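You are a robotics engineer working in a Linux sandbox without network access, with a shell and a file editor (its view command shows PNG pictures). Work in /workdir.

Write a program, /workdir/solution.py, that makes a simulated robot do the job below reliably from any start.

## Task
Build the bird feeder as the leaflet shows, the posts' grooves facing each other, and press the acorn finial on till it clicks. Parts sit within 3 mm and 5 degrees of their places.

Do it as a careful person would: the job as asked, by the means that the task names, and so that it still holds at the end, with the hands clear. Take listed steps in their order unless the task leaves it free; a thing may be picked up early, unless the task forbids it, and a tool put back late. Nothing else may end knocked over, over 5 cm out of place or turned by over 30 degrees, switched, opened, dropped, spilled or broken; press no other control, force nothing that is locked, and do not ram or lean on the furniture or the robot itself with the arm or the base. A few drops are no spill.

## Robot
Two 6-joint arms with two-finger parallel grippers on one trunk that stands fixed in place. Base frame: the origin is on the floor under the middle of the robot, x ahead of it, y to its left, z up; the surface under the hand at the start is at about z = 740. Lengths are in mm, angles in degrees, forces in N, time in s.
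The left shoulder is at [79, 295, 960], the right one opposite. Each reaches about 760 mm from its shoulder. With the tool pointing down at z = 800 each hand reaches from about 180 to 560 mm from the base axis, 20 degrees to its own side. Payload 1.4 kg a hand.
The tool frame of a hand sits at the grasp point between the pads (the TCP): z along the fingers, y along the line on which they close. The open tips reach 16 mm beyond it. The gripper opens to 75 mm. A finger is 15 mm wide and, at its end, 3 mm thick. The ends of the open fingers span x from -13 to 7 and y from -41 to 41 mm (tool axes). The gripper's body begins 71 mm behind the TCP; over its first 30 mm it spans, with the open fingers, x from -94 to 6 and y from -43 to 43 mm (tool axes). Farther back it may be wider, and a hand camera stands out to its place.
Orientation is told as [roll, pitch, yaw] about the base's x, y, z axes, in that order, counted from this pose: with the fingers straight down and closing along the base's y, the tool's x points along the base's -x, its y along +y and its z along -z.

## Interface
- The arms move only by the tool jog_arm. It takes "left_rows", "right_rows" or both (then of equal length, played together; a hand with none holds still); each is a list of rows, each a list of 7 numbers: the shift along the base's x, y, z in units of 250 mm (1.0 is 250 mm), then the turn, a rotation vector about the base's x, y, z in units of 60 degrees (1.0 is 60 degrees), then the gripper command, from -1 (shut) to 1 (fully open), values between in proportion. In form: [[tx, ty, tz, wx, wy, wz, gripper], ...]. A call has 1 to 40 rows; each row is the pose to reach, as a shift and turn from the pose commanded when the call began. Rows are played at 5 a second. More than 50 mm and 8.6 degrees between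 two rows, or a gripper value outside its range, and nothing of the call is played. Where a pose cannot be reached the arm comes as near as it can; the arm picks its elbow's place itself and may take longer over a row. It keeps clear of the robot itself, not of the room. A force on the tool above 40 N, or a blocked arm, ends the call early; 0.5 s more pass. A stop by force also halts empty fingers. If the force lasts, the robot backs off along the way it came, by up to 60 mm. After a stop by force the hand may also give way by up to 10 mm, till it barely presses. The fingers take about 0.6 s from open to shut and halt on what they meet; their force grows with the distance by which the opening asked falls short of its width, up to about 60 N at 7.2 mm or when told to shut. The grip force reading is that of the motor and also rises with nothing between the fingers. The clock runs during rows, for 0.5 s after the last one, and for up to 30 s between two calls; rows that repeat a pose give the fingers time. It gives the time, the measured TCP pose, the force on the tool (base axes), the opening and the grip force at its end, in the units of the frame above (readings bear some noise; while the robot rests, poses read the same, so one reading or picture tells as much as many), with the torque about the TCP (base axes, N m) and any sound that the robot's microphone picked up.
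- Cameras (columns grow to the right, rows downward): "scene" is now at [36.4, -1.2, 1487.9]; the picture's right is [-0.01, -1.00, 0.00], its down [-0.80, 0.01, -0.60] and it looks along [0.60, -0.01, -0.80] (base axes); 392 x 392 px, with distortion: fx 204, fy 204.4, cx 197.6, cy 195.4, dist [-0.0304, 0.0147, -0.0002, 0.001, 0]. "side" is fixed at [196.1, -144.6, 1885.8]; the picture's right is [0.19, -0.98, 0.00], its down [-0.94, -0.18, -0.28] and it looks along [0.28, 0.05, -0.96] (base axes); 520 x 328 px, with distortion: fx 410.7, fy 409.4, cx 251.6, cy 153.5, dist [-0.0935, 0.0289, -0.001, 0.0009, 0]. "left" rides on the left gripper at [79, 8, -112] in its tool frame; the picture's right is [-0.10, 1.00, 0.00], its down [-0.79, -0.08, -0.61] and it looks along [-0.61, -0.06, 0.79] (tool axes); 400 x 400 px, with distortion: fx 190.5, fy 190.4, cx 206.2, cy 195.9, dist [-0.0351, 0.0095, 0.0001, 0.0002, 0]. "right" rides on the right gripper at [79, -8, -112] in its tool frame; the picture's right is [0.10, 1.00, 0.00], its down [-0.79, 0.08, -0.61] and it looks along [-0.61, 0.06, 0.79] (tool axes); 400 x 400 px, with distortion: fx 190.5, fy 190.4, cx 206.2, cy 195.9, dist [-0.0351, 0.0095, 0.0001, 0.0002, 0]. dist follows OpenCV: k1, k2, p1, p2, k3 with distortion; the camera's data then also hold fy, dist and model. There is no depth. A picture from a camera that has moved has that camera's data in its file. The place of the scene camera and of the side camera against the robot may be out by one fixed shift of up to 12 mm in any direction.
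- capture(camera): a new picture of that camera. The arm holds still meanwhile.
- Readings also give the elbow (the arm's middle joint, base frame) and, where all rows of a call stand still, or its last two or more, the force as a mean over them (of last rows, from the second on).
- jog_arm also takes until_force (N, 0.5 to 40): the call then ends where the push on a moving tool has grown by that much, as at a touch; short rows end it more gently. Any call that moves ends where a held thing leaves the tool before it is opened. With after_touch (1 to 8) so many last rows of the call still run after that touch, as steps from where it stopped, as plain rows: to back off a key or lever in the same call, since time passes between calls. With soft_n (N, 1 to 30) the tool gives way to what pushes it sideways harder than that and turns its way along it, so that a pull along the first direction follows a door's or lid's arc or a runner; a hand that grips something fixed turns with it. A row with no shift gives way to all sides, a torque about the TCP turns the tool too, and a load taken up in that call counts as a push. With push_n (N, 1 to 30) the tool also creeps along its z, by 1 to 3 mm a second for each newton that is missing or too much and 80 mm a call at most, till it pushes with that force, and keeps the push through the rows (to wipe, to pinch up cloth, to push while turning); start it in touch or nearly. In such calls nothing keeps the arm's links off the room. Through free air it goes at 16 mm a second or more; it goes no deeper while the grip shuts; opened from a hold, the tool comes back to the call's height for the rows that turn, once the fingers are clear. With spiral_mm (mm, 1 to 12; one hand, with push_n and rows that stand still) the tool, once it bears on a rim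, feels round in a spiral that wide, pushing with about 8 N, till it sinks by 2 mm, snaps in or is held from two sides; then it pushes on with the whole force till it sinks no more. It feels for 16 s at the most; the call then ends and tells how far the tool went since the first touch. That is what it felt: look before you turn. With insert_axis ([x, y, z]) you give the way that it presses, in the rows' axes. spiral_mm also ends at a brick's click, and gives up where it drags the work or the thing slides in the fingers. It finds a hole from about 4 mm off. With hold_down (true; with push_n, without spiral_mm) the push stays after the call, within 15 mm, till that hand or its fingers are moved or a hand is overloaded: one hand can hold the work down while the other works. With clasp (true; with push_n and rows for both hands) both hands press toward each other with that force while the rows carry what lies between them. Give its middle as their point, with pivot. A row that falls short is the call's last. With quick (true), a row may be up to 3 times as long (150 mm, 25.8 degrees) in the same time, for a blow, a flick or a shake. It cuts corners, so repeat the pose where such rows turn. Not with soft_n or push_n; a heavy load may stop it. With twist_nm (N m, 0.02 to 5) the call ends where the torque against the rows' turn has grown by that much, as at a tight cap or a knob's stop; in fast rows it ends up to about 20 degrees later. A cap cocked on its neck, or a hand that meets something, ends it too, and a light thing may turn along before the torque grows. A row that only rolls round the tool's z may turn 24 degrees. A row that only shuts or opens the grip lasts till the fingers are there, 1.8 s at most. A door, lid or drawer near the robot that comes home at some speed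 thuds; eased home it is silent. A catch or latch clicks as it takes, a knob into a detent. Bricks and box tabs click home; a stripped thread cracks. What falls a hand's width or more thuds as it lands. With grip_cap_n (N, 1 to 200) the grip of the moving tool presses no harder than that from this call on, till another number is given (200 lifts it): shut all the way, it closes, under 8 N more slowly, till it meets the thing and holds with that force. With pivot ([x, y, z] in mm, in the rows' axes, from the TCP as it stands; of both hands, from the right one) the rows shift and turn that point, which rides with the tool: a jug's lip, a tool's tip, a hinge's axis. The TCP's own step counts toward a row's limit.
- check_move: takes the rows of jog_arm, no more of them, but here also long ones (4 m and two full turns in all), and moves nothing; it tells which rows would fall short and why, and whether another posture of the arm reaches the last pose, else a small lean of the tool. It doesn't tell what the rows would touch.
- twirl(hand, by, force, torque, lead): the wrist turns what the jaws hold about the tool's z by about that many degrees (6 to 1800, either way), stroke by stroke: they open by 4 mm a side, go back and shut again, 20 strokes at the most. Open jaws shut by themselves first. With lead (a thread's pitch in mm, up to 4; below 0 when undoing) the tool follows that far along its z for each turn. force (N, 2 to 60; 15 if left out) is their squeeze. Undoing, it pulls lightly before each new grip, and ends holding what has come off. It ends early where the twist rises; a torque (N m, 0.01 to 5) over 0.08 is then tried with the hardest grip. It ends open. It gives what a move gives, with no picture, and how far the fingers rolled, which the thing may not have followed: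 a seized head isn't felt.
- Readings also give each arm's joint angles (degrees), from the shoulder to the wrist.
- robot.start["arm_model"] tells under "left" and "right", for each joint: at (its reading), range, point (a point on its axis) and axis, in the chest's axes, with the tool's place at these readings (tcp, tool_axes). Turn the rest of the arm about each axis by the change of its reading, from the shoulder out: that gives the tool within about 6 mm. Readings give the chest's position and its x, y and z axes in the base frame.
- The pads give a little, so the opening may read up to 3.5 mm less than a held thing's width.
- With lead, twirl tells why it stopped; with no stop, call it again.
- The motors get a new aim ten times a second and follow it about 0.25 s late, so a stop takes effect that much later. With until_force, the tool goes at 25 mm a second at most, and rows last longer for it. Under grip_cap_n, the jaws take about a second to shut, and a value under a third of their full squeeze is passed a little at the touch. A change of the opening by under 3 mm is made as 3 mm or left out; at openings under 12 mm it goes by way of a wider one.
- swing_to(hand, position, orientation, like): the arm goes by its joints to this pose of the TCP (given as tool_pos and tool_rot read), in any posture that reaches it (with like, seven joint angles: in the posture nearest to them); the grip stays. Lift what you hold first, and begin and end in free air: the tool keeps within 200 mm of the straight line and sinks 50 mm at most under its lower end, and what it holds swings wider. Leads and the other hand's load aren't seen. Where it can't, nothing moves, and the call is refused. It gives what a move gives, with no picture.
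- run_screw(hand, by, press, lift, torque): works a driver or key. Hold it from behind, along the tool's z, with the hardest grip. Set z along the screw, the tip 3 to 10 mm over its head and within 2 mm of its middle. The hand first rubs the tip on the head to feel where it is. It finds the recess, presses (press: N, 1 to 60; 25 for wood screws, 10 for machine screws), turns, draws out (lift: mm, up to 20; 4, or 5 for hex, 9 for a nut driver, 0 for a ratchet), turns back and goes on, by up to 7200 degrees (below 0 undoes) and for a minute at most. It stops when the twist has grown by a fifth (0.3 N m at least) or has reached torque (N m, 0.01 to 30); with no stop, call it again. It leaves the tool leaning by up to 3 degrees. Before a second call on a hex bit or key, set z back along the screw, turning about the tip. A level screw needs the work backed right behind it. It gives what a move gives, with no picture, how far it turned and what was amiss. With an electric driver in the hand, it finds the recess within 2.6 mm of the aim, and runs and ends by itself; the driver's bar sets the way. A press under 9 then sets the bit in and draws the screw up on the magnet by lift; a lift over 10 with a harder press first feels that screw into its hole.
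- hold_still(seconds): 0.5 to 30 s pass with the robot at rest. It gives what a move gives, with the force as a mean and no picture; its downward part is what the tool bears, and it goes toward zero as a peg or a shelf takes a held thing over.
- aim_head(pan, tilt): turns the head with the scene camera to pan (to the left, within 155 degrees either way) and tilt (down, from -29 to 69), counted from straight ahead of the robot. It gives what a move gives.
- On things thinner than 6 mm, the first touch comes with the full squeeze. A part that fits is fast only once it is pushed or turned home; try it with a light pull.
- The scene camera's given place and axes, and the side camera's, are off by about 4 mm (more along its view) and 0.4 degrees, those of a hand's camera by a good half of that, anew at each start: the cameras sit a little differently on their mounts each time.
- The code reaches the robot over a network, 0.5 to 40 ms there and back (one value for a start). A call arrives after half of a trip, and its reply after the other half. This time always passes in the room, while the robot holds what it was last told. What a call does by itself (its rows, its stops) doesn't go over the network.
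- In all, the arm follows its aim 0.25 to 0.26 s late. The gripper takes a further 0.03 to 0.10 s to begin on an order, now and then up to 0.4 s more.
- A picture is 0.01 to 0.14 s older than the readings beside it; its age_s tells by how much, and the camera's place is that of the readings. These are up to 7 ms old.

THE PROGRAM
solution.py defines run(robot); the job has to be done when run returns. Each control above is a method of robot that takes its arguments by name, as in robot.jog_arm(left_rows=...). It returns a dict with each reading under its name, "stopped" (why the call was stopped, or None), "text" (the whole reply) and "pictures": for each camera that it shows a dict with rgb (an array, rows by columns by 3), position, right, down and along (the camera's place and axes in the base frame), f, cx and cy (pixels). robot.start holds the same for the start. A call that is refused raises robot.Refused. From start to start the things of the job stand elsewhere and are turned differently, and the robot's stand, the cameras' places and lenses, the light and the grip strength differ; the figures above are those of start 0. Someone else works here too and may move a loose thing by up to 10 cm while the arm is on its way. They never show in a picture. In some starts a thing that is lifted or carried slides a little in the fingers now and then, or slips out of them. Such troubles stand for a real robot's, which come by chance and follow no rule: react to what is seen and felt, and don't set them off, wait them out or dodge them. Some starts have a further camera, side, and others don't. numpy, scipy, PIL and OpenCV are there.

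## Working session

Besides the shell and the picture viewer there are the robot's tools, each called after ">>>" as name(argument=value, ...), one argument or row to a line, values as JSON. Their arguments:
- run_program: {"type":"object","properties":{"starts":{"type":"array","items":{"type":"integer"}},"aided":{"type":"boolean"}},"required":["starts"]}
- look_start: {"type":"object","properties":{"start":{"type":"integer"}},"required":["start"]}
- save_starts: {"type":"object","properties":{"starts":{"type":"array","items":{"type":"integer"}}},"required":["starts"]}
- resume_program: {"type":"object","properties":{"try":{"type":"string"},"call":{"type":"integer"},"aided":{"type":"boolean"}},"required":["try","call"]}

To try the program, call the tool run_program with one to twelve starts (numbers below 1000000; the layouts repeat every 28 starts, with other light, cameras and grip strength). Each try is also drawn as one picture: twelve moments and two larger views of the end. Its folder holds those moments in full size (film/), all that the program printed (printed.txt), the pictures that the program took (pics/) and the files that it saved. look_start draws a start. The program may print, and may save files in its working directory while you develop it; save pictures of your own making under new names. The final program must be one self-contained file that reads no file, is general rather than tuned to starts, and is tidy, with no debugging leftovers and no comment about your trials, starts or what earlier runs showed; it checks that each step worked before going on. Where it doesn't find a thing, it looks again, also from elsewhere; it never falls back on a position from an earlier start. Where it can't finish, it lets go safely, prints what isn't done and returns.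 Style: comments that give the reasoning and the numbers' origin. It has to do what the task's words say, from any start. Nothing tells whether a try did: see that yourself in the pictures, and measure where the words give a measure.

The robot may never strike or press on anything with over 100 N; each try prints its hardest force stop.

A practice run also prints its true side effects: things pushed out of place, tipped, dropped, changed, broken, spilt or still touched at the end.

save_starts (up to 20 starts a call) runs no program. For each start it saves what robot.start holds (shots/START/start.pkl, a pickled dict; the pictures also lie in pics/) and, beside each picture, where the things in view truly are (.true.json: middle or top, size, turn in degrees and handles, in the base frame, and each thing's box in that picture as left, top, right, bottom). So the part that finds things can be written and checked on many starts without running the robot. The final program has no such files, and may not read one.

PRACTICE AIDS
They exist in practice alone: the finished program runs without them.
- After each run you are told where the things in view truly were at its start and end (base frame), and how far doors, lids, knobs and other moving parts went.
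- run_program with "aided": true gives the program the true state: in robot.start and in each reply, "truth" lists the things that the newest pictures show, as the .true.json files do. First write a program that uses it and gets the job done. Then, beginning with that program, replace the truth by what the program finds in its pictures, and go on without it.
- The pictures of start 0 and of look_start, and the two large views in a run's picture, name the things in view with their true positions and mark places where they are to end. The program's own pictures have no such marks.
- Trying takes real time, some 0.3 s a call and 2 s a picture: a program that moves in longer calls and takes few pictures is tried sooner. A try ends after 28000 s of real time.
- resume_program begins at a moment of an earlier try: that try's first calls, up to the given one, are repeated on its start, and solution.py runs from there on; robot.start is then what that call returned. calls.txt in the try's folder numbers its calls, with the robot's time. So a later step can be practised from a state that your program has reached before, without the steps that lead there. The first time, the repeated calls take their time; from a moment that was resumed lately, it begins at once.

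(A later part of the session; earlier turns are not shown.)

View /workdir/v/b.png

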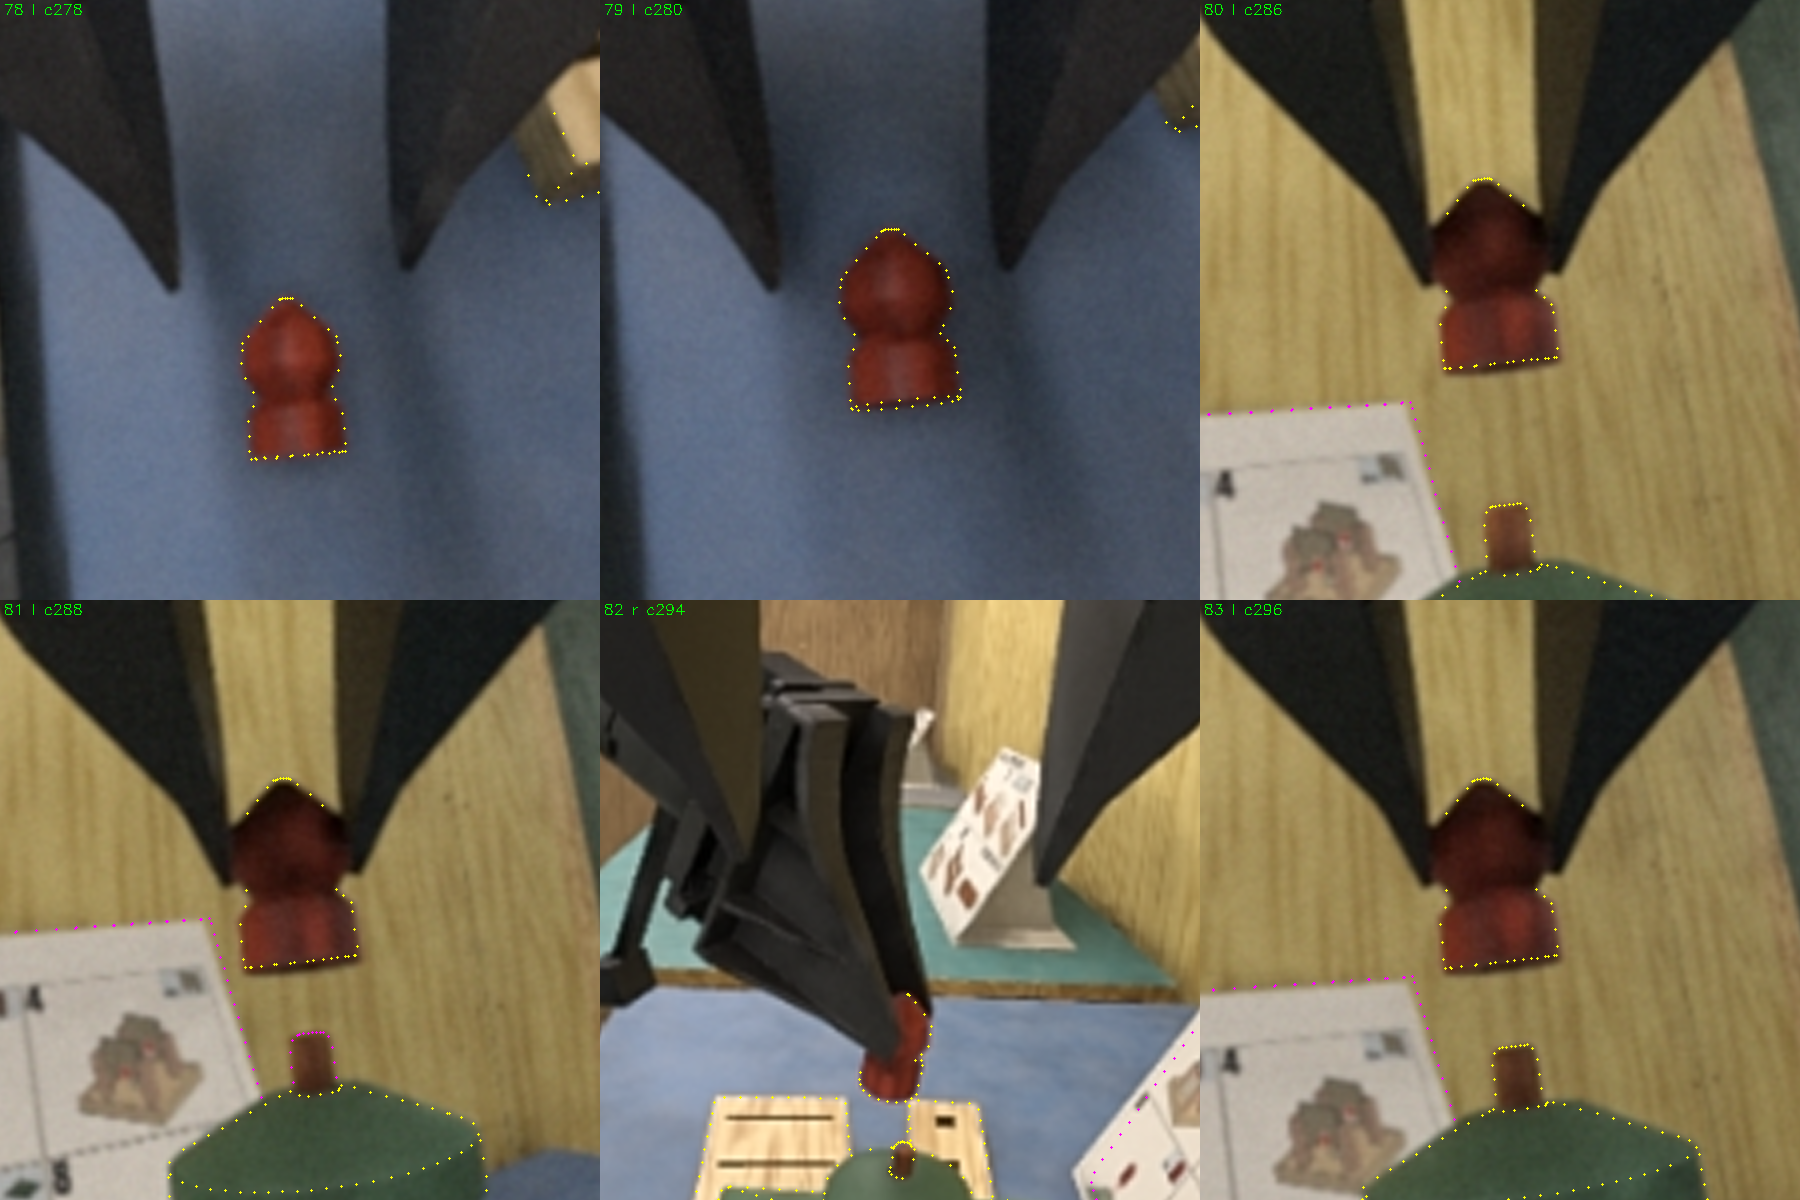

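View /workdir/v/a.png

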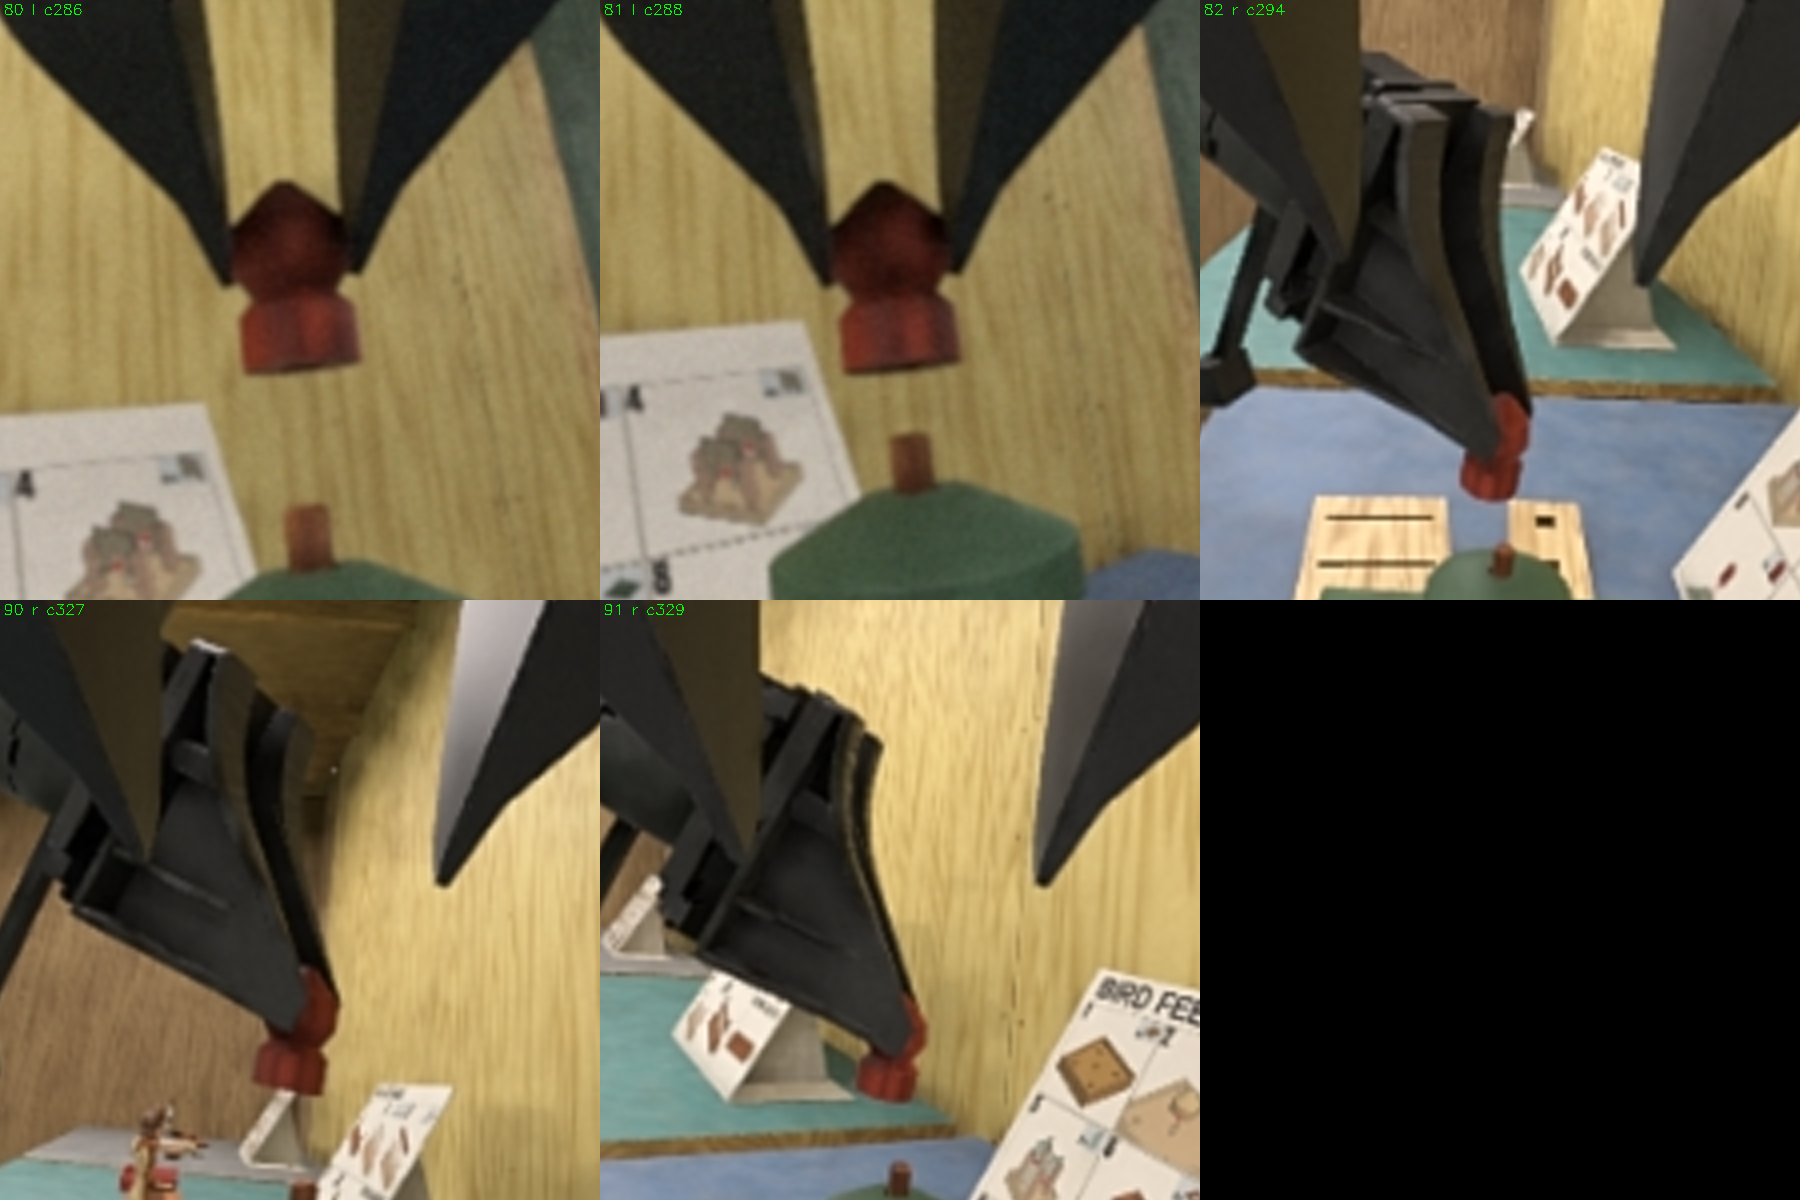

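```bash
cd /workdir; cat src/60_scene.py src/40_estimate.py
```

```text
# ---------------------------------------------------------------------------
# The scene: all things, and how pictures find and follow them.
# ---------------------------------------------------------------------------

ON_TABLE = np.array([1.0, 1.0, 0.0, 0.0, 0.0, 1.0])
# Symmetry about z in degrees (0: round).
SYMMETRY = {"base": 90, "frame": 90, "roof": 90, "post": 360, "wall": 180, "pane": 180,
            "cone": 0, "cupola": 0, "acorn": 0, "post rack": 180, "panel rack": 360}
# How far a part can shift and lean in a hole or slot, about its foot.
PLAY = {"post": (0.3, 0.3, 0.1, 0.5, 0.5, 0.8), "wall": (0.8, 0.4, 0.1, 1.5, 0.2, 0.5),
        "pane": (0.8, 0.4, 0.1, 1.5, 0.2, 0.5), "cone": (0.4, 0.4, 0.2, 0.3, 0.3, 0.0),
        "frame": (0.5, 0.5, 0.2, 0.2, 0.2, 0.5), "roof": (0.6, 0.6, 0.3, 0.3, 0.3, 0.8),
        "cupola": (0.4, 0.4, 0.3, 0.6, 0.6, 0.0), "acorn": (0.3, 0.3, 0.5, 1.0, 1.0, 0.0)}
# The middle of the part of a hand's picture that the fingers leave free, in the tool's axes.
SIGHT_LINE = np.array([-0.26, 0.0, 0.966])
LYING_ACORN = shift(z=11.5) @ turn("y", -88) @ shift(z=-18)


def attitudes(kind):
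    """The ways in which a thing stands on the table at the start."""
    if kind == "leaflet":
        return [turn("z", yaw) for yaw in range(-40, 41, 10)]
    if kind == "acorn":
        return [turn("z", yaw) @ LYING_ACORN for yaw in range(0, 360, 20)]
    return [turn("z", -yaw) for yaw in range(0, SYMMETRY[kind] or 1, 10)]


class View:
    """A picture with the camera that took it. It is good until that camera moves."""

    def __init__(self, picture, camera):
        self.picture, self.camera = picture, camera
        self.seen = {}


class Scene:
    def __init__(self, robot):
        self.robot, self.filter, self.rng = robot, Filter(), np.random.default_rng(0)
        self.left, self.right = self.arms = Arm(self, "left", 1), Arm(self, "right", -1)
        self.head, self.head_grey = Node(self.filter, None, np.eye(4), np.zeros(6)), None
        kinds = ["leaflet", "base", "panel rack", "post rack", "roof", "frame", "cupola", "cone", "acorn"]
        self.loose = [Thing(self.filter, kind) for kind in kinds]
        (self.leaflet, self.base, self.panel_rack, self.post_rack,
         self.roof, self.frame, self.cupola, self.cone, self.acorn) = self.loose
        self.posts = [Thing(self.filter, "post") for _ in RACK_SLOTS]
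        self.panels = [Thing(self.filter, kind) for kind in PANELS]
        self.post_holes = [Seat(self.post_rack, shift(x, 0, 10), TENON) for x in RACK_SLOTS]
        slots = [Seat(self.panel_rack, shift(x, 0, 8) @ turn("z", 90), 20.0) for x in RACK_SLOTS]
        for part, seat in zip(self.posts + self.panels, self.post_holes + slots):
            part.seat = seat
            part.put(seat.parent, seat.local, PLAY[part.kind])
        self.things = self.loose + self.posts + self.panels
        self.clicked = False

    def take(self, reply):
        self.clicked |= any(sound in str(reply.get("heard")) for sound in ("snap", "click"))
        for arm in self.arms:
            arm.note(read_pose(reply, arm.name))
            arm.gap, arm.force = reply[arm.name + "_finger_gap"], np.array(reply[arm.name + "_ft_force"])

    def riders(self, thing):
        return [other for other in self.things if other.rides_on(thing)]

    def obstacles(self, arm=None, without=(), extra=()):
        """All that this arm has to keep clear of; without an arm, all but the arms."""
        members, balls = self.arms[arm is self.left].body() if arm else ([], [])
        members += [(thing.shape, thing.pose) for thing in self.things
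                    if thing.found and thing not in without and not (arm and thing is arm.load)]
        return Cluster([*members, *extra], balls)

    def blockers(self, camera, without, absent=None):
        """What may hide something from a camera: shapes, each with a swell in mm, and balls."""
        bodies = [(thing.shape, thing.pose, 0.3) for thing in self.things if thing.found and thing not in without]
        balls = []
        for arm in self.arms:
            members, links = arm.body()
            if arm is absent:
                continue
            if camera is arm.camera:
                bodies += [(shape, pose, 1.5) for shape, pose in members if shape is not HAND_CAMERA]
            else:
                bodies += [(shape, pose, 3.0) for shape, pose in members]
                balls += list(links)
        return bodies, balls

    def look(self, arm=None):
        """A new picture from a hand, or from the head."""
        name = arm.name if arm else "scene"
        shot = self.robot.capture(camera=name)["pictures"][name]
        if arm:
            picture = Picture(shot, arm.grey)
            arm.grey = picture.grey
            return View(picture, arm.camera)
        picture = Picture(shot, self.head_grey)
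        if self.head_grey is None or np.abs(difference(picture.reported, self.head_reported)).max() > 0.5:
            self.head.put(None, picture.reported, [8.0, 8.0, 9.0, 0.5, 0.5, 0.5])
        self.head_grey, self.head_reported = picture.grey, picture.reported
        return View(picture, self.head)

    def sight(self, view, thing, slack=None, frame=None, pose=None, riders=()):
        """Fit a thing's edges. Slack widens the doubt along a frame's axes; pose replaces the estimate."""
        pose = thing.pose if pose is None else pose
        pivot = shift(*carry(pose, thing.shape.centre))
        slopes = thing.slopes_against(view.camera, pivot)
        spread = self.filter.spread(slopes)
        if slack is not None:
            root = np.linalg.solve(twists(pivot), twists(pivot if frame is None else frame)) * slack
            spread = spread + root @ root.T
        group = [thing, *riders]
        members = [(member.shape, pose @ inverse(thing.pose) @ member.pose) for member in group]
        sighting = Sighting(view.picture, view.camera.pose, members, *self.blockers(view.camera, group),
                            pivot[:3, 3], spread, self.rng)
        sighting.slopes, sighting.pose = slopes, nudge(sighting.step, pivot[:3, 3]) @ pose
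        return sighting

    def believe(self, view, thing, sighting):
        self.filter.learn(sighting.slopes, sighting.information, sighting.evidence)
        view.seen[thing], thing.missed = sighting, 0
        if thing.kind == "post" and not thing.fitted and view.camera is not self.head:
            self.note_grooves(view, thing)

    def size_in(self, view, thing):
        """Radius in px of a thing that is at least partly in the picture, else 0."""
        local = carry(inverse(view.camera.pose) @ thing.pose, thing.shape.corners)
        share = (view.picture.contains(view.picture.project(local)) & (local[:, 2] > 20)).mean()
        return math.sqrt(share) * thing.shape.radius * view.picture.focal[0] / np.linalg.norm(local.mean(0))

    def study(self, view, but=()):
        """Learn from the things that are where they should be, the large ones first, as they fix the camera."""
        sizes = {thing: self.size_in(view, thing) for thing in self.things
                 if thing.found and thing not in (self.leaflet, *but, *view.seen)}
        for thing in sorted(sizes, key=lambda thing: -sizes[thing] / (1 + 2 * (thing.parent is not None))):
            if sizes[thing] > 9:
                sighting = self.sight(view, thing)
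                if sighting.good:
                    self.believe(view, thing, sighting)
                elif sighting.expected > 150 and sighting.edge_share < 0.35 and sighting.colour_share < 0.5:
                    thing.missed += 1
        if self.panel_rack in view.seen and all(panel.parent is self.panel_rack for panel in self.panels):
            self.note_tints(view)

    def taken(self, view, without):
        """The pixels that belong to other things and to the arms."""
        taken, to_camera = np.zeros(view.picture.size[::-1], np.float32), inverse(view.camera.pose)
        bodies, balls = self.blockers(view.camera, without)
        hulls = [carry(pose, hull) for shape, pose, _ in bodies if shape.colour != "glass" for hull in shape.hulls]
        hulls += [ball[:3] + np.vstack([square(ball[3], -ball[3]), square(ball[3], ball[3])]) for ball in balls]
        for hull in hulls:
            local = carry(to_camera, hull)
            if local[:, 2].min() > 20:
                cv2.fillConvexPoly(taken, cv2.convexHull(view.picture.project(local).round().astype(np.int32)), 1)
        return taken

    def find(self, view, thing, ways=None, centre=None, reach=None, level=TABLE):
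        """Search a picture for a thing on the table, everywhere or within reach of a centre."""
        riders = self.riders(thing)
        members = [(member.shape, inverse(thing.pose) @ member.pose) for member in (thing, *riders)]
        pitch = 70 if view.camera is self.head else 45
        if centre is None:
            places = itertools.product(range(170, 1050, pitch), range(-700, 701, pitch), [level])
        else:
            steps = pitch * np.arange(-(reach // pitch) - 1, reach // pitch + 2)
            places = [(centre[0] + x, centre[1] + y, level) for x in steps for y in steps
                      if math.hypot(x, y) < reach + pitch * 0.6]
        search = Search(view.picture, view.camera.pose, members, pitch, self.taken(view, (thing, *riders)))
        ranked = search.ranked(places, ways or attitudes(thing.kind))
        slack = ON_TABLE * (6, 6, 0, 0, 0, 8) * (2 if view.camera is self.head else 1)
        tried, best = [], (0.3, None, None)
        for score, pose in ranked:
            if score < max(0.2, 0.7 * ranked[0][0]) or len(tried) == 6:
                break
            if any(np.linalg.norm(difference(pose, other) / (15, 15, 15, 25, 25, 25)) < 1 for other in tried):
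                continue
            tried.append(pose)
            was = thing.parent, thing.local
            thing.parent, thing.local = None, pose
            sighting = self.sight(view, thing, slack, riders=riders)
            thing.parent, thing.local = was
            merit = score * (0.3 + sighting.edge_share) * (0.3 + sighting.colour_share)
            if merit > best[0] and sighting.edge_share > 0.45:
                best = merit, pose, sighting
        thing.merit, pose, sighting = best
        if sighting is None:
            return False
        thing.put(None, pose, slack + (0, 0, 0.1, 0.05, 0.05, 0), shift(*carry(pose, thing.shape.centre)))
        self.believe(view, thing, sighting)
        if view.camera is self.head:
            thing.loosen(ON_TABLE * (2, 2, 0, 0, 0, 60 / thing.shape.radius), shift(*thing.middle))
        for member in (thing, *riders):
            member.found, view.seen[member] = True, sighting
        return True

    def sample(self, view, thing, image, points):
        """An image's values at points of a thing; nan where they are hidden."""
        points, eye = carry(thing.pose, points), view.camera.pose
        bodies, balls = self.blockers(view.camera, [thing])
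        local = carry(inverse(eye), points)
        pixels = view.picture.project(local)
        shown = (unhidden(eye[:3, 3], points, bodies + [(thing.shape, thing.pose, -0.35)], balls)
                 & view.picture.contains(pixels) & (local[:, 2] > 20))
        return np.where(shown, Picture.read(image, pixels[None])[0], np.nan)

    def note_grooves(self, view, post):
        """Add to the evidence for a groove in the post's +x, +y, -x and -y faces.

        A groove is darker than its flanks by 0.5 or more in log light, wood grain by 0.2 at most.
        """
        top = TENON + POST_BODY
        shade = np.log(view.picture.light.mean(2) + 0.004)
        to_camera = inverse(view.camera.pose) @ post.pose
        for k, middle in itertools.product(range(4), (np.linspace((12, 0, 30), (12, 0, top - 5), 10),
                                                      np.linspace((8.5, 0, top), (11, 0, top), 3))):
            lines = [carry(turn("z", 90 * k), middle + (0, y, 0)) for y in (-7.3, -1, 1, 7.3)]
            left, near, far, right = (self.sample(view, post, shade, line) for line in lines)
            dark = np.minimum(left, right) - np.minimum(near, far)
            one, other = (view.picture.project(carry(to_camera, line)) for line in lines[::3])
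            along = one[-1] - one[0]
            width = np.abs((other - one) @ (along[1], -along[0])) / np.linalg.norm(along) * 5.2 / 14.6
            post.grooves[k] += np.nansum((np.clip(dark, 0, 0.7) - 0.35) * np.clip(width - 1.2, 0, 2))
        pairs = post.grooves + np.roll(post.grooves, -1)
        k = int(pairs.argmax())
        if k:
            post.rename_axes(turn("z", 90 * k))
            post.grooves = np.roll(post.grooves, -k)

    def note_tints(self, view):
        """Tell the walls from the panes, which take 0.15 or more of log red out of what lies behind them."""
        for panel in self.panels:
            eye = carry(inverse(panel.pose), view.camera.pose[:3, 3])
            if abs(eye[1]) > 0.15 * np.linalg.norm(eye):
                points = [(x, math.copysign(2, eye[1]), z) for x in (-28, 0, 28) for z in (45, 65, 85)]
                red = self.sample(view, panel, view.picture.chroma[..., 0], points)
                panel.tints += list(red[np.isfinite(red)])
        self.panels.sort(key=lambda panel: -np.median(panel.tints or 0.04))
        for panel, kind in zip(self.panels, PANELS):
            panel.kind = kind

    def confirm(self, view, thing, slack, frame=None):
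        """Is the thing, with what stands on it, within slack of its place? None if too little of it would show."""
        riders = self.riders(thing)
        tight = self.sight(view, thing, riders=riders)
        sure = tight.good and tight.edge_share > 0.85
        wide = tight if sure else self.sight(view, thing, np.array(slack, float), frame, riders=riders)
        if wide.good and (not tight.good or wide.score > 1.12 * tight.score + 6):
            thing.loosen(slack, frame)
            self.believe(view, thing, wide)
        elif not tight.good:
            # Deep shade may spoil the colours, but not the edges.
            return False if tight.expected > 70 and tight.edge_share < 0.8 else None
        elif not riders:
            self.believe(view, thing, tight)
        return True

    def vantage(self, arm, point, distance, probes, unlike=(), hidden=(), margin=35.0):
        """Readings at which a hand's camera sees the probe points, from a direction unlike those given."""
        choices = []
        for azimuth, tilt, far in itertools.product(range(-180, 180, 20), range(-15, 80, 15), (1.0, 1.25, 1.6, 2.1)):
            pose = turn("z", azimuth) @ turn("y", -tilt) @ TOOL_DOWN
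            pose[:3, 3] = point - pose[:3, :3] @ (arm.mount[:3, 3] + far * distance * SIGHT_LINE)
            read = arm.solve(pose, 6)
            if read is not None:
                way = pose[:3, :3] @ SIGHT_LINE
                cost = (np.abs(read - arm.read).max() / 150 + 1.5 * (far - 1) + abs(tilt - 30) / 100
                        + sum(3 * (way @ other) ** 2 for other in unlike))
                choices.append((cost, len(choices), read, pose))
        moving, obstacles = arm.laden(), self.obstacles(arm)
        bodies, balls = self.blockers(arm.camera, hidden, arm)
        best = math.inf, None
        for cost, _, read, pose in sorted(choices):
            if cost > best[0]:
                break
            cost += 4 * (1 - unhidden(carry(pose, arm.mount[:3, 3]), probes, bodies, balls).mean())
            if cost < best[0] and arm.clearance(read, moving, obstacles, margin) >= margin:
                best = cost, read
        return best[1]


# ---------------------------------------------------------------------------
# The estimate: one Kalman filter over the errors of arms, cameras and parts.
# Only relative poses matter, and it keeps track of how well each is known.
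# ---------------------------------------------------------------------------

STATES = 200
FREE = 1e4  # a spread that says nothing
# Degrees by which a link trails its motor; the arm's weight takes up the play of the other joints.
BACKLASH = np.array([0.13, 0.0, 0.0, 0.0, 0.06, 0.03])


class Filter:
    def __init__(self):
        self.covariance = np.zeros((STATES, STATES))
        self.nodes, self.used = [], 0

    def enrol(self, node, spread):
        slot = slice(self.used, self.used + len(spread))
        self.covariance[slot, slot] = np.diag(np.square(spread))
        self.nodes.append(node)
        self.used = slot.stop
        return slot

    def spread(self, slopes):
        return slopes @ self.covariance @ slopes.T

    def learn(self, slopes, information, evidence):
        cross = self.covariance @ slopes.T
        gain = cross @ np.linalg.inv(np.eye(len(slopes)) + information @ slopes @ cross)
        self.covariance -= gain @ information @ cross.T
        self.covariance = (self.covariance + self.covariance.T) / 2
        change = gain @ evidence
        for node in self.nodes:
            node.absorb(change[node.slot])

    def redefine(self, slot, slopes):
        """Make these states the given combination of the present ones."""
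        self.covariance[slot] = slopes @ self.covariance
        self.covariance[:, slot] = self.covariance @ slopes.T


class Node:
    """A pose that rides on a parent (None: the table). Its error is a nudge in its own axes."""

    def __init__(self, filter_, parent, local, spread):
        self.filter, self.parent, self.local = filter_, parent, local
        self.slot = filter_.enrol(self, spread)

    @property
    def pose(self):
        return self.local if self.parent is None else self.parent.pose @ self.local

    def absorb(self, change):
        self.local = self.local @ nudge(change)

    def slopes(self):
        """The node's twist per unit of each state."""
        slopes = np.zeros((6, STATES)) if self.parent is None else self.parent.slopes()
        slopes[:, self.slot] = twists(self.pose)
        return slopes

    def slopes_against(self, other, frame):
        """The nudge of this node against the other, in a frame's axes and about its origin."""
        return np.linalg.solve(twists(frame), self.slopes() - (0 if other is None else other.slopes()))

    def doubt(self, other, frame):
        return np.sqrt(np.diag(self.filter.spread(self.slopes_against(other, frame))))

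    def rides_on(self, other):
        return self.parent is other or (isinstance(self.parent, Node) and self.parent.rides_on(other))

    def hang_on(self, parent):
        """From now on move with this parent; nothing that is known gets lost."""
        pose = self.pose
        self.filter.redefine(self.slot, self.slopes_against(parent, pose))
        self.parent, self.local = parent, pose if parent is None else inverse(parent.pose) @ pose

    def put(self, parent, local, spread, frame=None):
        """Forget what was known, and start anew from this pose."""
        self.filter.redefine(self.slot, np.zeros((6, STATES)))
        self.parent, self.local = parent, local
        self.loosen(spread, frame)

    def loosen(self, spread, frame=None):
        """The node may have moved on its parent by so much along and about a frame's axes."""
        root = np.linalg.solve(twists(self.pose), twists(self.pose if frame is None else frame)) * spread
        self.filter.covariance[self.slot, self.slot] += root @ root.T

    def pin(self, other, pose, spread, frame):
        """Contact with the other tells that the node is at this pose, to within spread along the frame's axes."""
        move = inverse(frame) @ pose @ inverse(self.pose) @ frame
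        information = np.diag(1 / np.square(spread))
        self.filter.learn(self.slopes_against(other, frame), information, information @ difference(move, np.eye(4)))


class Chain:
    """The true pose of a hand from its joint readings.

    Fits to pictures show that the readings are out by an offset per joint (about 1 degree in
    the arm and 2 in the wrist), by a sag in step with each joint's load, and by one fixed shift.
    """

    def __init__(self, filter_, side, read):
        self.side, self.bias, self.read = side, np.zeros(15), read
        self.slot = filter_.enrol(self, [1.2, 1.2, 1.2, 2.5, 2.5, 2.5] + [0.0, 0.1, 0.1, 0.3, 0.3, 0.3] + [12.0] * 3)
        self.set(read)

    def set(self, motors):
        self.motors, self.read = motors, np.clip(self.read, motors - BACKLASH, motors + BACKLASH)
        self.torques = own_weight_torques(self.side, motors)
        self.absorb(0)

    def absorb(self, change):
        self.bias = self.bias + change
        self.true = self.read + self.bias[:6] + self.bias[6:12] * self.torques
        self.pose = shift(*self.bias[12:]) @ chain(self.side, self.true)[2]

    def slopes(self):
        joints = jacobian(self.side, self.true, -self.bias[12:])
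        slopes = np.zeros((6, STATES))
        slopes[:, self.slot] = np.hstack([joints, joints * self.torques, np.eye(6)[:, :3]])
        return slopes


class Thing(Node):
    def __init__(self, filter_, kind):
        super().__init__(filter_, None, np.eye(4), np.zeros(6))
        self.kind, self.found, self.fitted, self.seat = kind, False, False, None
        self.haunts = []    # the seats that it came from or was bound for: it may drop into them
        self.missed = 0     # pictures in a row that should have shown it, and did not
        self.grooves, self.tints = np.zeros(4), []

    def rename_axes(self, rotation):
        """The thing stands as it stood, but its axes turn out to be these."""
        self.local = self.local @ rotation
        self.filter.redefine(self.slot, twists(rotation).T @ np.eye(STATES)[self.slot])

    @property
    def root(self):
        return self.parent.root if isinstance(self.parent, Thing) else self

    @property
    def shape(self):
        return SHAPES[self.kind]

    @property
    def middle(self):
        return carry(self.pose, self.shape.centre)
```

```bash
cd /workdir; cat src/30_picture.py; grep -n -i "acorn" src/20_shapes.py; cat lg.sh
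```

```text
# ---------------------------------------------------------------------------
# Pictures: colours, and the fit of a shape's edges to the edges seen.
# ---------------------------------------------------------------------------

# Colours as (log red/green, log blue/green) from neutral grey. Shade and blur move a colour
# toward grey, so each is a ray: its usual value, the weakest and strongest share of that,
# and the angle by which it may stray.
COLOURS = {
    "table": ((-0.13, 0.16), 0.4, 2.5, 40),
    "green": ((-0.21, -0.23), 0.35, 2.0, 32),
    "pale": ((0.135, -0.27), 0.3, 1.6, 17),
    "oak": ((0.26, -0.48), 0.55, 2.0, 12),
    "cedar": ((0.45, -0.37), 0.35, 2.0, 13),
    "red": ((0.69, -0.10), 0.35, 2.0, 19),
}
PAINTS = [*COLOURS, "glass", "paper"]
GAMMA = 2.0  # of the cameras; with it the fitted sizes come out as round numbers
STEP = 0.25  # px between the points at which a line across an edge is read


def soft(x):
    return np.clip(0.5 + x, 0, 1)


class Picture:
    def __init__(self, shot, grey=None):
        self.reported = shift(*shot["position"])
        u, _, vt = np.linalg.svd(np.array([shot["right"], shot["down"], shot["along"]]).T)
        self.reported[:3, :3] = u @ vt
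        self.focal = np.array([shot["f"], shot.get("fy", shot["f"])])
        self.centre = np.array([shot["cx"], shot["cy"]])
        self.distortion = np.array(shot.get("dist", np.zeros(5)), float)
        rgb = np.asarray(shot["rgb"], np.float32)[..., :3]
        self.size = np.array(rgb.shape[1::-1])
        # Blur spreads light, not its gamma-coded value: only in linear light is an edge where it seems.
        self.light = (rgb / 255) ** GAMMA
        smooth = cv2.GaussianBlur(rgb, (0, 0), 0.7) + 4
        self.bright = smooth.mean(2)
        chroma = np.log(smooth[..., ::2] / smooth[..., 1:2])
        # The blue table is the white balance; a picture with little of it keeps the camera's last one.
        blue = (chroma[..., 1] - chroma[..., 0] > 0.14) & (chroma[..., 1] > 0.03) & (self.bright > 45)
        if blue.mean() > (0.01 if grey is None else 0.2):
            grey = np.median(chroma[blue], 0) - COLOURS["table"][0]
        self.grey = grey
        self.chroma = (chroma - (0 if grey is None else grey)).astype(np.float32)
        self.matches = {}

    def match(self, colour):
        """How well each pixel fits the colour, from 0 to 1."""
        if colour not in self.matches:
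            red, blue = self.chroma[..., 0], self.chroma[..., 1]
            if colour == "glass":    # a pane takes red out of whatever lies behind it
                fit = soft((0.09 - red) / 0.08) * (1 - self.match("table"))
            elif colour == "paper":
                fit = soft((0.13 - np.hypot(red - 0.015, blue + 0.04)) / 0.05) * soft((self.bright - 110) / 30)
            else:
                (u, v), weakest, strongest, stray = COLOURS[colour]
                along, across = (red * u + blue * v) / (u * u + v * v), (red * v - blue * u) / (u * u + v * v)
                fit = (soft((along - weakest) / 0.25) * soft((strongest - along) / 0.4)
                       * soft((stray - np.abs(np.arctan2(across, along)) / RAD) / (0.6 * stray)))
            self.matches[colour] = fit.astype(np.float32)
        return self.matches[colour]

    def project(self, points):
        """Pixels of points that are given in the camera's frame."""
        depth = np.maximum(points[..., 2], 1.0)
        x, y = points[..., 0] / depth, points[..., 1] / depth
        k1, k2, p1, p2, k3 = self.distortion
        r = np.minimum(x * x + y * y, 3.0)
        gain = 1 + r * (k1 + r * (k2 + r * k3))
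        return np.stack([x * gain + 2 * p1 * x * y + p2 * (r + 2 * x * x),
                         y * gain + 2 * p2 * x * y + p1 * (r + 2 * y * y)], -1) * self.focal + self.centre

    def rays(self, pixels):
        plain = (np.asarray(pixels, float).reshape(-1, 1, 2) - self.centre) / self.focal
        flat = cv2.undistortPoints(plain, np.eye(3), self.distortion).reshape(-1, 2)
        return np.column_stack([flat, np.ones(len(flat))])

    def contains(self, pixels, border=3):
        return ((pixels > border) & (pixels < self.size - 1 - border)).all(-1)

    @staticmethod
    def read(image, pixels, method=cv2.INTER_LINEAR):
        return cv2.remap(image, pixels.astype(np.float32), None, method, borderMode=cv2.BORDER_REPLICATE)


def unhidden(eye, points, bodies, balls=None):
    """Which points the eye sees past the bodies, given as (shape, pose, swell), and past the balls."""
    seen = np.ones(len(points), bool)
    ways = points - eye
    lengths = np.maximum((ways * ways).sum(1), 1e-9)

    def passes(centre, radius):
        nearest = np.clip(ways @ (centre - eye) / lengths, 0, 1)[:, None] * ways + eye
        return seen & (((nearest - centre) ** 2).sum(1) < radius ** 2)

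    for shape, pose, swell in bodies:
        near = np.flatnonzero(passes(carry(pose, shape.centre), shape.radius + max(swell, 0)))
        if len(near):
            back = inverse(pose)
            seen[near] = np.isinf(shape.entries(carry(back, eye), carry(back, points[near]), swell).min(1))
    for ball in () if balls is None else balls:
        seen &= ~passes(ball[:3], ball[3])
    return seen


class Outline:
    """Points on the visible edges of some rigidly joined shapes, as one picture should show them."""

    def __init__(self, picture, camera, members, others, balls=None, spacing=3.0):
        self.picture, self.camera = picture, camera
        eye, to_camera = camera[:3, 3], inverse(camera)
        # A shape's own edges lie on its skin, so it hides only what is a little under that.
        bodies = [(shape, pose, -0.35) for shape, pose in members] + others
        columns, self.expected = [], 0.0
        for shape, pose in members:
            ends = carry(pose, shape.edges(carry(inverse(pose), eye)))
            ends = ends[carry(to_camera, ends)[..., 2].min(1) > 15]
            pixels = picture.project(carry(to_camera, ends))
            length = np.linalg.norm(pixels[:, 1] - pixels[:, 0], axis=1)
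            count = np.clip(np.round(length / spacing), 1, 40).astype(int) * (length > 0.3)
            edge = np.repeat(np.arange(len(ends)), count)
            share = (np.arange(len(edge)) - np.repeat(np.cumsum(count) - count, count) + 0.5) / count[edge]
            way = ends[edge, 1] - ends[edge, 0]
            points = ends[edge, 0] + way * share[:, None]
            keep = picture.contains(picture.project(carry(to_camera, points))) & (points[:, 2] > TABLE - 2)
            keep[keep] = unhidden(eye, points[keep], bodies, balls)
            points, way, edge = points[keep], way[keep], edge[keep]
            if not len(points):
                continue
            pixels = picture.project(carry(to_camera, points))
            along = picture.project(carry(to_camera, points + way * 0.01)) - pixels
            normal = along[:, ::-1] * (-1, 1) / np.linalg.norm(along, axis=1)[:, None]
            # Which colour of this shape, if any, lies just to either side of the edge.
            sides = []
            for sign in (-1, 1):
                far = carry(inverse(pose) @ camera, picture.rays(pixels + sign * 0.6 * normal) * 3000)
                entries = shape.entries(carry(inverse(pose), eye), far)
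                sides.append(np.where(np.isinf(entries.min(1)), "", np.array(shape.colours)[entries.argmin(1)]))
            stands_for = np.minimum(length[edge] / count[edge], 6.0)
            columns.append((points, pixels, normal, np.stack(sides, 1), stands_for, np.bincount(edge)[edge]))
        self.length = 0.0
        if columns:
            self.points, self.pixels, self.normal, self.sides, self.span, self.fellows = (
                np.concatenate(column) for column in zip(*columns))
            self.length = self.span.sum()
            local = carry(to_camera, self.points)
            self.scale = picture.focal[0] / local[:, 2]
            slant = -(self.normal * local[:, :2]).sum(1) / local[:, 2]
            self.pull = np.column_stack([self.normal, slant]) * self.scale[:, None] @ camera[:3, :3].T

    def slopes(self, pivot):
        """Pixels that each edge point moves across its edge per mm and degree of a nudge about pivot."""
        return np.hstack([self.pull, np.cross(self.points - pivot, self.pull) * RAD])

    def scan(self, reach, step):
        """Across each edge point: offsets, edge strength, and the own colour's fit on either side."""
        gap = max(1, round(1.0 / step))
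        count = int(reach / step) + 2 * gap
        offsets = np.arange(-count, count + 1) * step
        across = self.pixels[:, None] + self.normal[:, None] * offsets[None, :, None]
        along = (self.normal[:, ::-1] * (1, -1))[:, None] * np.minimum(self.span / 3, 1.2)[:, None, None]
        light = sum(Picture.read(self.picture.light, across + k * along, cv2.INTER_CUBIC) for k in (-1, 0, 1)) / 3
        change = np.linalg.norm(light[:, 3 * gap:-gap] - light[:, gap:-3 * gap], axis=2)
        level = np.linalg.norm(light[:, 3 * gap:-gap] + light[:, gap:-3 * gap], axis=2) / 2
        own = np.where(self.sides[:, 0] != "", self.sides[:, 0], self.sides[:, 1])
        fits = np.zeros((2,) + change.shape, np.float32)
        for side, window in enumerate((slice(0, -4 * gap), slice(4 * gap, None))):
            wanted = np.where(self.sides[:, side] != "", self.sides[:, side], own)
            for colour in set(wanted) - {""}:
                rows = wanted == colour
                fits[side, rows] = Picture.read(self.picture.match(colour), across[rows][:, window])
        inside = (self.sides != "").T[:, :, None]
        return offsets[2 * gap:-2 * gap], change, change / (level + 0.03), (fits * inside).max(0), (fits * ~inside).max(0)

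    def likeness(self, reach):
        """Table of how much each offset looks like this edge, for searching."""
        offsets, _, contrast, inner, outer = self.scan(reach, 1.0)
        rim = (self.sides == "").any(1)[:, None]
        table = np.minimum(contrast / 0.45, 1) * (0.25 + 0.75 * inner) * 0.6 + rim * (inner - outer) * 0.5 + inner * 0.15
        return offsets, (table * self.span[:, None]).astype(np.float32)

    def nearest_edges(self, reach):
        """Offset of the best edge near each point, its error in px (inf: none), and the colour's fit."""
        offsets, change, contrast, inner, _ = self.scan(reach.max() + 0.5, STEP)
        peak = np.zeros(change.shape, bool)
        peak[:, 1:-1] = (change[:, 1:-1] > change[:, :-2]) & (change[:, 1:-1] >= change[:, 2:])
        worth = peak * np.minimum(contrast, 0.7) * (0.3 + 0.7 * inner) * np.exp(-1.2 * (offsets / reach[:, None]) ** 2)
        worth[np.abs(offsets) > reach[:, None] + 0.3] = 0
        rows, best = np.arange(len(change)), np.clip(worth.argmax(1), 1, len(offsets) - 2)
        before, at, after = (change[rows, best + k] for k in (-1, 0, 1))
        offset = offsets[best] + STEP * np.clip((before - after) / (2 * (before - 2 * at + after) - 1e-9), -1, 1)
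        strength = contrast[rows, best]
        error = np.where((worth[rows, best] > 0) & (strength > 0.1), np.hypot(0.18, 0.07 / (strength + 1e-3)), np.inf)
        return offset, error, inner[:, len(offsets) // 2]


class Sighting:
    """Result of fitting shapes to a picture: a nudge about pivot, and what the edges say about it."""

    def __init__(self, picture, camera, members, others, balls, pivot, spread, rng):
        self.step, self.length = np.zeros(6), 0.0
        self.edge_share = self.colour_share = self.score = self.surprise = 0.0

        def outline(spacing):
            moved = nudge(self.step, pivot)
            return Outline(picture, camera, [(shape, moved @ pose) for shape, pose in members], others, balls, spacing)

        values, vectors = np.linalg.eigh(spread)
        root = vectors * np.sqrt(np.maximum(values, 1e-10))
        prior = np.linalg.inv(root @ root.T)
        seen = outline(3.0)
        self.expected = seen.length
        if seen.length < 15:
            return
        doubt = np.linalg.norm(seen.slopes(pivot) @ root, axis=1)
        if np.percentile(doubt, 80) > 0.9:
            white, width = np.zeros(6), np.eye(6) * 1.2
            for reach in (3 * doubt.max() + 2, doubt.max() + 3):
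                white, width = self.search(seen, pivot + self.step[:3], root, white, width, min(reach, 45), rng)
                self.step = root @ white
                seen = outline(3.0)
                if seen.length < 15:
                    return
        for widest in (2.5, 1.8, 1.2):
            reach = np.clip(2.5 * np.linalg.norm(seen.slopes(pivot) @ root, axis=1) + 0.8, 1.2, widest)
            offset, error, colour = seen.nearest_edges(reach)
            slopes = seen.slopes(pivot + self.step[:3])
            # Points of one edge share a bias (bevel, shade) of about 0.15 px and 0.1 mm: it must not average out.
            weight = 1 / (error ** 2 * 3 / seen.span + seen.fellows * (0.15 ** 2 + (0.1 * seen.scale) ** 2))
            change = np.zeros(6)
            for _ in range(6):
                trust = weight / (1 + ((offset - slopes @ change) / (0.45 * widest)) ** 2) ** 2
                self.information = slopes.T * trust @ slopes
                self.evidence = slopes.T @ (trust * (offset + slopes @ self.step))
                change = np.linalg.solve(self.information + prior, self.evidence) - self.step
            self.step = self.step + change
            hit = np.isfinite(error) & (np.abs(offset - slopes @ change) < 0.7)
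            self.length = seen.length
            # Lines within the outline may well be too faint or too close together to show.
            self.edge_share = np.average(hit, weights=seen.span * np.where(hit | (seen.sides == "").any(1), 1, 0.4))
            self.colour_share = np.average(colour, weights=seen.span)
            self.score = (seen.span * (hit * (0.5 + 0.5 * colour) - 0.35)).sum()
            if widest > 1.2:
                seen = outline(3.0)
                if seen.length < 15:
                    break
        self.surprise = float(self.step @ prior @ self.step)

    @property
    def good(self):
        return self.length > 25 and self.edge_share > 0.55 and self.colour_share > 0.4 and self.surprise < 45

    def search(self, seen, pivot, root, white, width, reach, rng):
        """Cross-entropy search in the prior's whitened coordinates, on the tabled likeness."""
        offsets, table = seen.likeness(reach)
        rows = np.arange(0, len(table), len(table) // 300 + 1)
        slopes, start = seen.slopes(pivot)[rows] @ root, white
        for _ in range(4):
            tries = white + rng.standard_normal((700, 6)) @ width.T
            columns = np.clip(np.rint((tries - start) @ slopes.T - offsets[0]), 0, len(offsets) - 1).astype(int)
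            score = table[rows, columns].sum(1) / seen.span[rows].sum() - 0.005 * (tries ** 2).sum(1)
            best = tries[np.argsort(-score)[:24]]
            white = best[:8].mean(0)
            width = np.linalg.cholesky(np.cov(best.T) + 1e-3 * np.eye(6))
        return white, width * 1.5


def silhouette(picture, camera, members, zoom, border):
    """The members painted far to near, as a colour number per pixel (0: none), and the patch's corner."""
    local = np.concatenate([carry(inverse(camera) @ pose, shape.corners) for shape, pose in members])
    if local[:, 2].min() < 30:
        return None, None
    pixels = (picture.project(local) + 0.5) * zoom - 0.5
    corner = np.floor(pixels.min(0)).astype(int) - border
    patch = np.zeros(np.ceil(pixels.max(0)).astype(int)[::-1] - corner[::-1] + border + 1, np.uint8)
    fine = ((pixels - corner) * 16).round().astype(np.int32)
    counts = np.array([len(hull) for shape, _ in members for hull in shape.hulls])
    starts, colours = np.cumsum(counts) - counts, [colour for shape, _ in members for colour in shape.colours]
    for k in np.argsort(-np.linalg.norm(np.add.reduceat(local, starts), axis=1) / counts):
        outline = cv2.convexHull(fine[starts[k]:starts[k] + counts[k]])
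        cv2.fillConvexPoly(patch, outline, PAINTS.index(colours[k]) + 1, shift=4)
    return patch, corner


class Search:
    """Finds where the members' colours are, by sliding their silhouette over a picture.

    Pixels that other things have taken count as outside.
    """

    BORDER = 120

    def __init__(self, picture, camera, members, pitch, taken):
        self.picture, self.camera, self.members, self.pitch = picture, camera, members, pitch
        self.middle = np.mean([carry(pose, shape.centre) for shape, pose in members], 0)
        self.radius = max(np.linalg.norm(carry(pose, shape.centre) - self.middle) + shape.radius for shape, pose in members)
        self.colours = {colour for shape, _ in members for colour in shape.colours}
        self.main = picture.match(members[0][0].colour) * (1 - taken)
        self.layers = {colour: picture.match(colour) * (1 - 0.8 * taken) for colour in self.colours}
        self.layers["outside"] = (1 - self.main + np.maximum(picture.match("table"), taken)) / 2
        self.zoomed = {}

    def slide(self, name, zoom, mask, low, high):
        if (name, zoom) not in self.zoomed:
            layer = cv2.resize(self.layers[name], None, fx=zoom, fy=zoom,
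                               interpolation=cv2.INTER_AREA if zoom < 1 else cv2.INTER_LINEAR)
            self.zoomed[name, zoom] = np.pad(layer, self.BORDER, constant_values=0.3)
        window = self.zoomed[name, zoom][low[1]:high[1], low[0]:high[0]]
        return cv2.matchTemplate(window, mask.astype(np.float32), cv2.TM_CCORR)

    def near(self, pose):
        """The best level shift of this pose within the pitch, as (score, pose)."""
        point = carry(pose, self.middle)
        local = carry(inverse(self.camera), point)
        pixel = self.picture.project(local)
        if local[2] < 60 or not self.picture.contains(pixel, 0):
            return 0.0, pose
        scale = self.picture.focal[0] / local[2]
        (column, row), wide = pixel.astype(int), int((0.75 * self.pitch + self.radius / 2) * scale) + 2
        around = self.main[max(row - wide, 0):row + wide, max(column - wide, 0):column + wide]
        if around.sum() < 0.05 * (self.radius * scale) ** 2:
            return 0.0, pose
        zoom = 2.0 ** min(1, math.floor(math.log2(34 / (self.radius * scale))))
        reach = int(0.75 * self.pitch * scale * zoom) + 2
        patch, corner = silhouette(self.picture, self.camera, [(s, pose @ p) for s, p in self.members], zoom, 4)
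        if patch is None:
            return 0.0, pose
        low, high = corner + self.BORDER - reach, corner + self.BORDER + reach + patch.shape[::-1]
        if low.min() < 0 or (high > self.picture.size * zoom + 2 * self.BORDER - 1).any():
            return 0.0, pose
        inside = (patch > 0).astype(np.uint8)
        ring = cv2.dilate(inside, np.ones((7, 7), np.uint8)) - inside
        fits = sum(self.slide(colour, zoom, patch == PAINTS.index(colour) + 1, low, high) for colour in self.colours)
        _, score, _, at = cv2.minMaxLoc(fits / inside.sum() * self.slide("outside", zoom, ring, low, high) / ring.sum())
        ray = self.camera[:3, :3] @ self.picture.rays(pixel + (np.array(at) - reach) / zoom)[0]
        move = self.camera[:3, 3] + ray * (point[2] - self.camera[2, 3]) / min(ray[2], -1e-3) - point
        return score * (np.linalg.norm(move) < 2 * self.pitch), shift(*move) @ pose

    def ranked(self, places, attitudes):
        """All places in a few attitudes, then the best places in all of them; best first."""
        few = [attitudes[int(len(attitudes) * share)] for share in (0, 0.27, 0.62)][:len(attitudes)]
        rough = {place: max(self.near(shift(*place) @ way)[0] for way in few) for place in places}
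        found = [self.near(shift(*place) @ way) for place in sorted(rough, key=rough.get)[-7:] for way in attitudes]
        return sorted(found, key=lambda pair: -pair[0])
163:        "acorn": Shape("red").lathe([(11, 0), (11, 10), (8.4, 13), (12, 20), (11.3, 26), (2, 36)], creases=(0,)),
#!/bin/bash
d=/workdir/runs/$1; [ -d $d ] || d=$(ls -d /workdir/runs/$1* | head -1)
awk -v a=$2 -v b=$3 '$1>=a && $1<=b' $d/log.txt | sed -E 's/ +/ /g; s/\[ /[/g; s/ F \[[^]]*\]//; s/ err \[.*//' | cut -c1-${4:-170}
```

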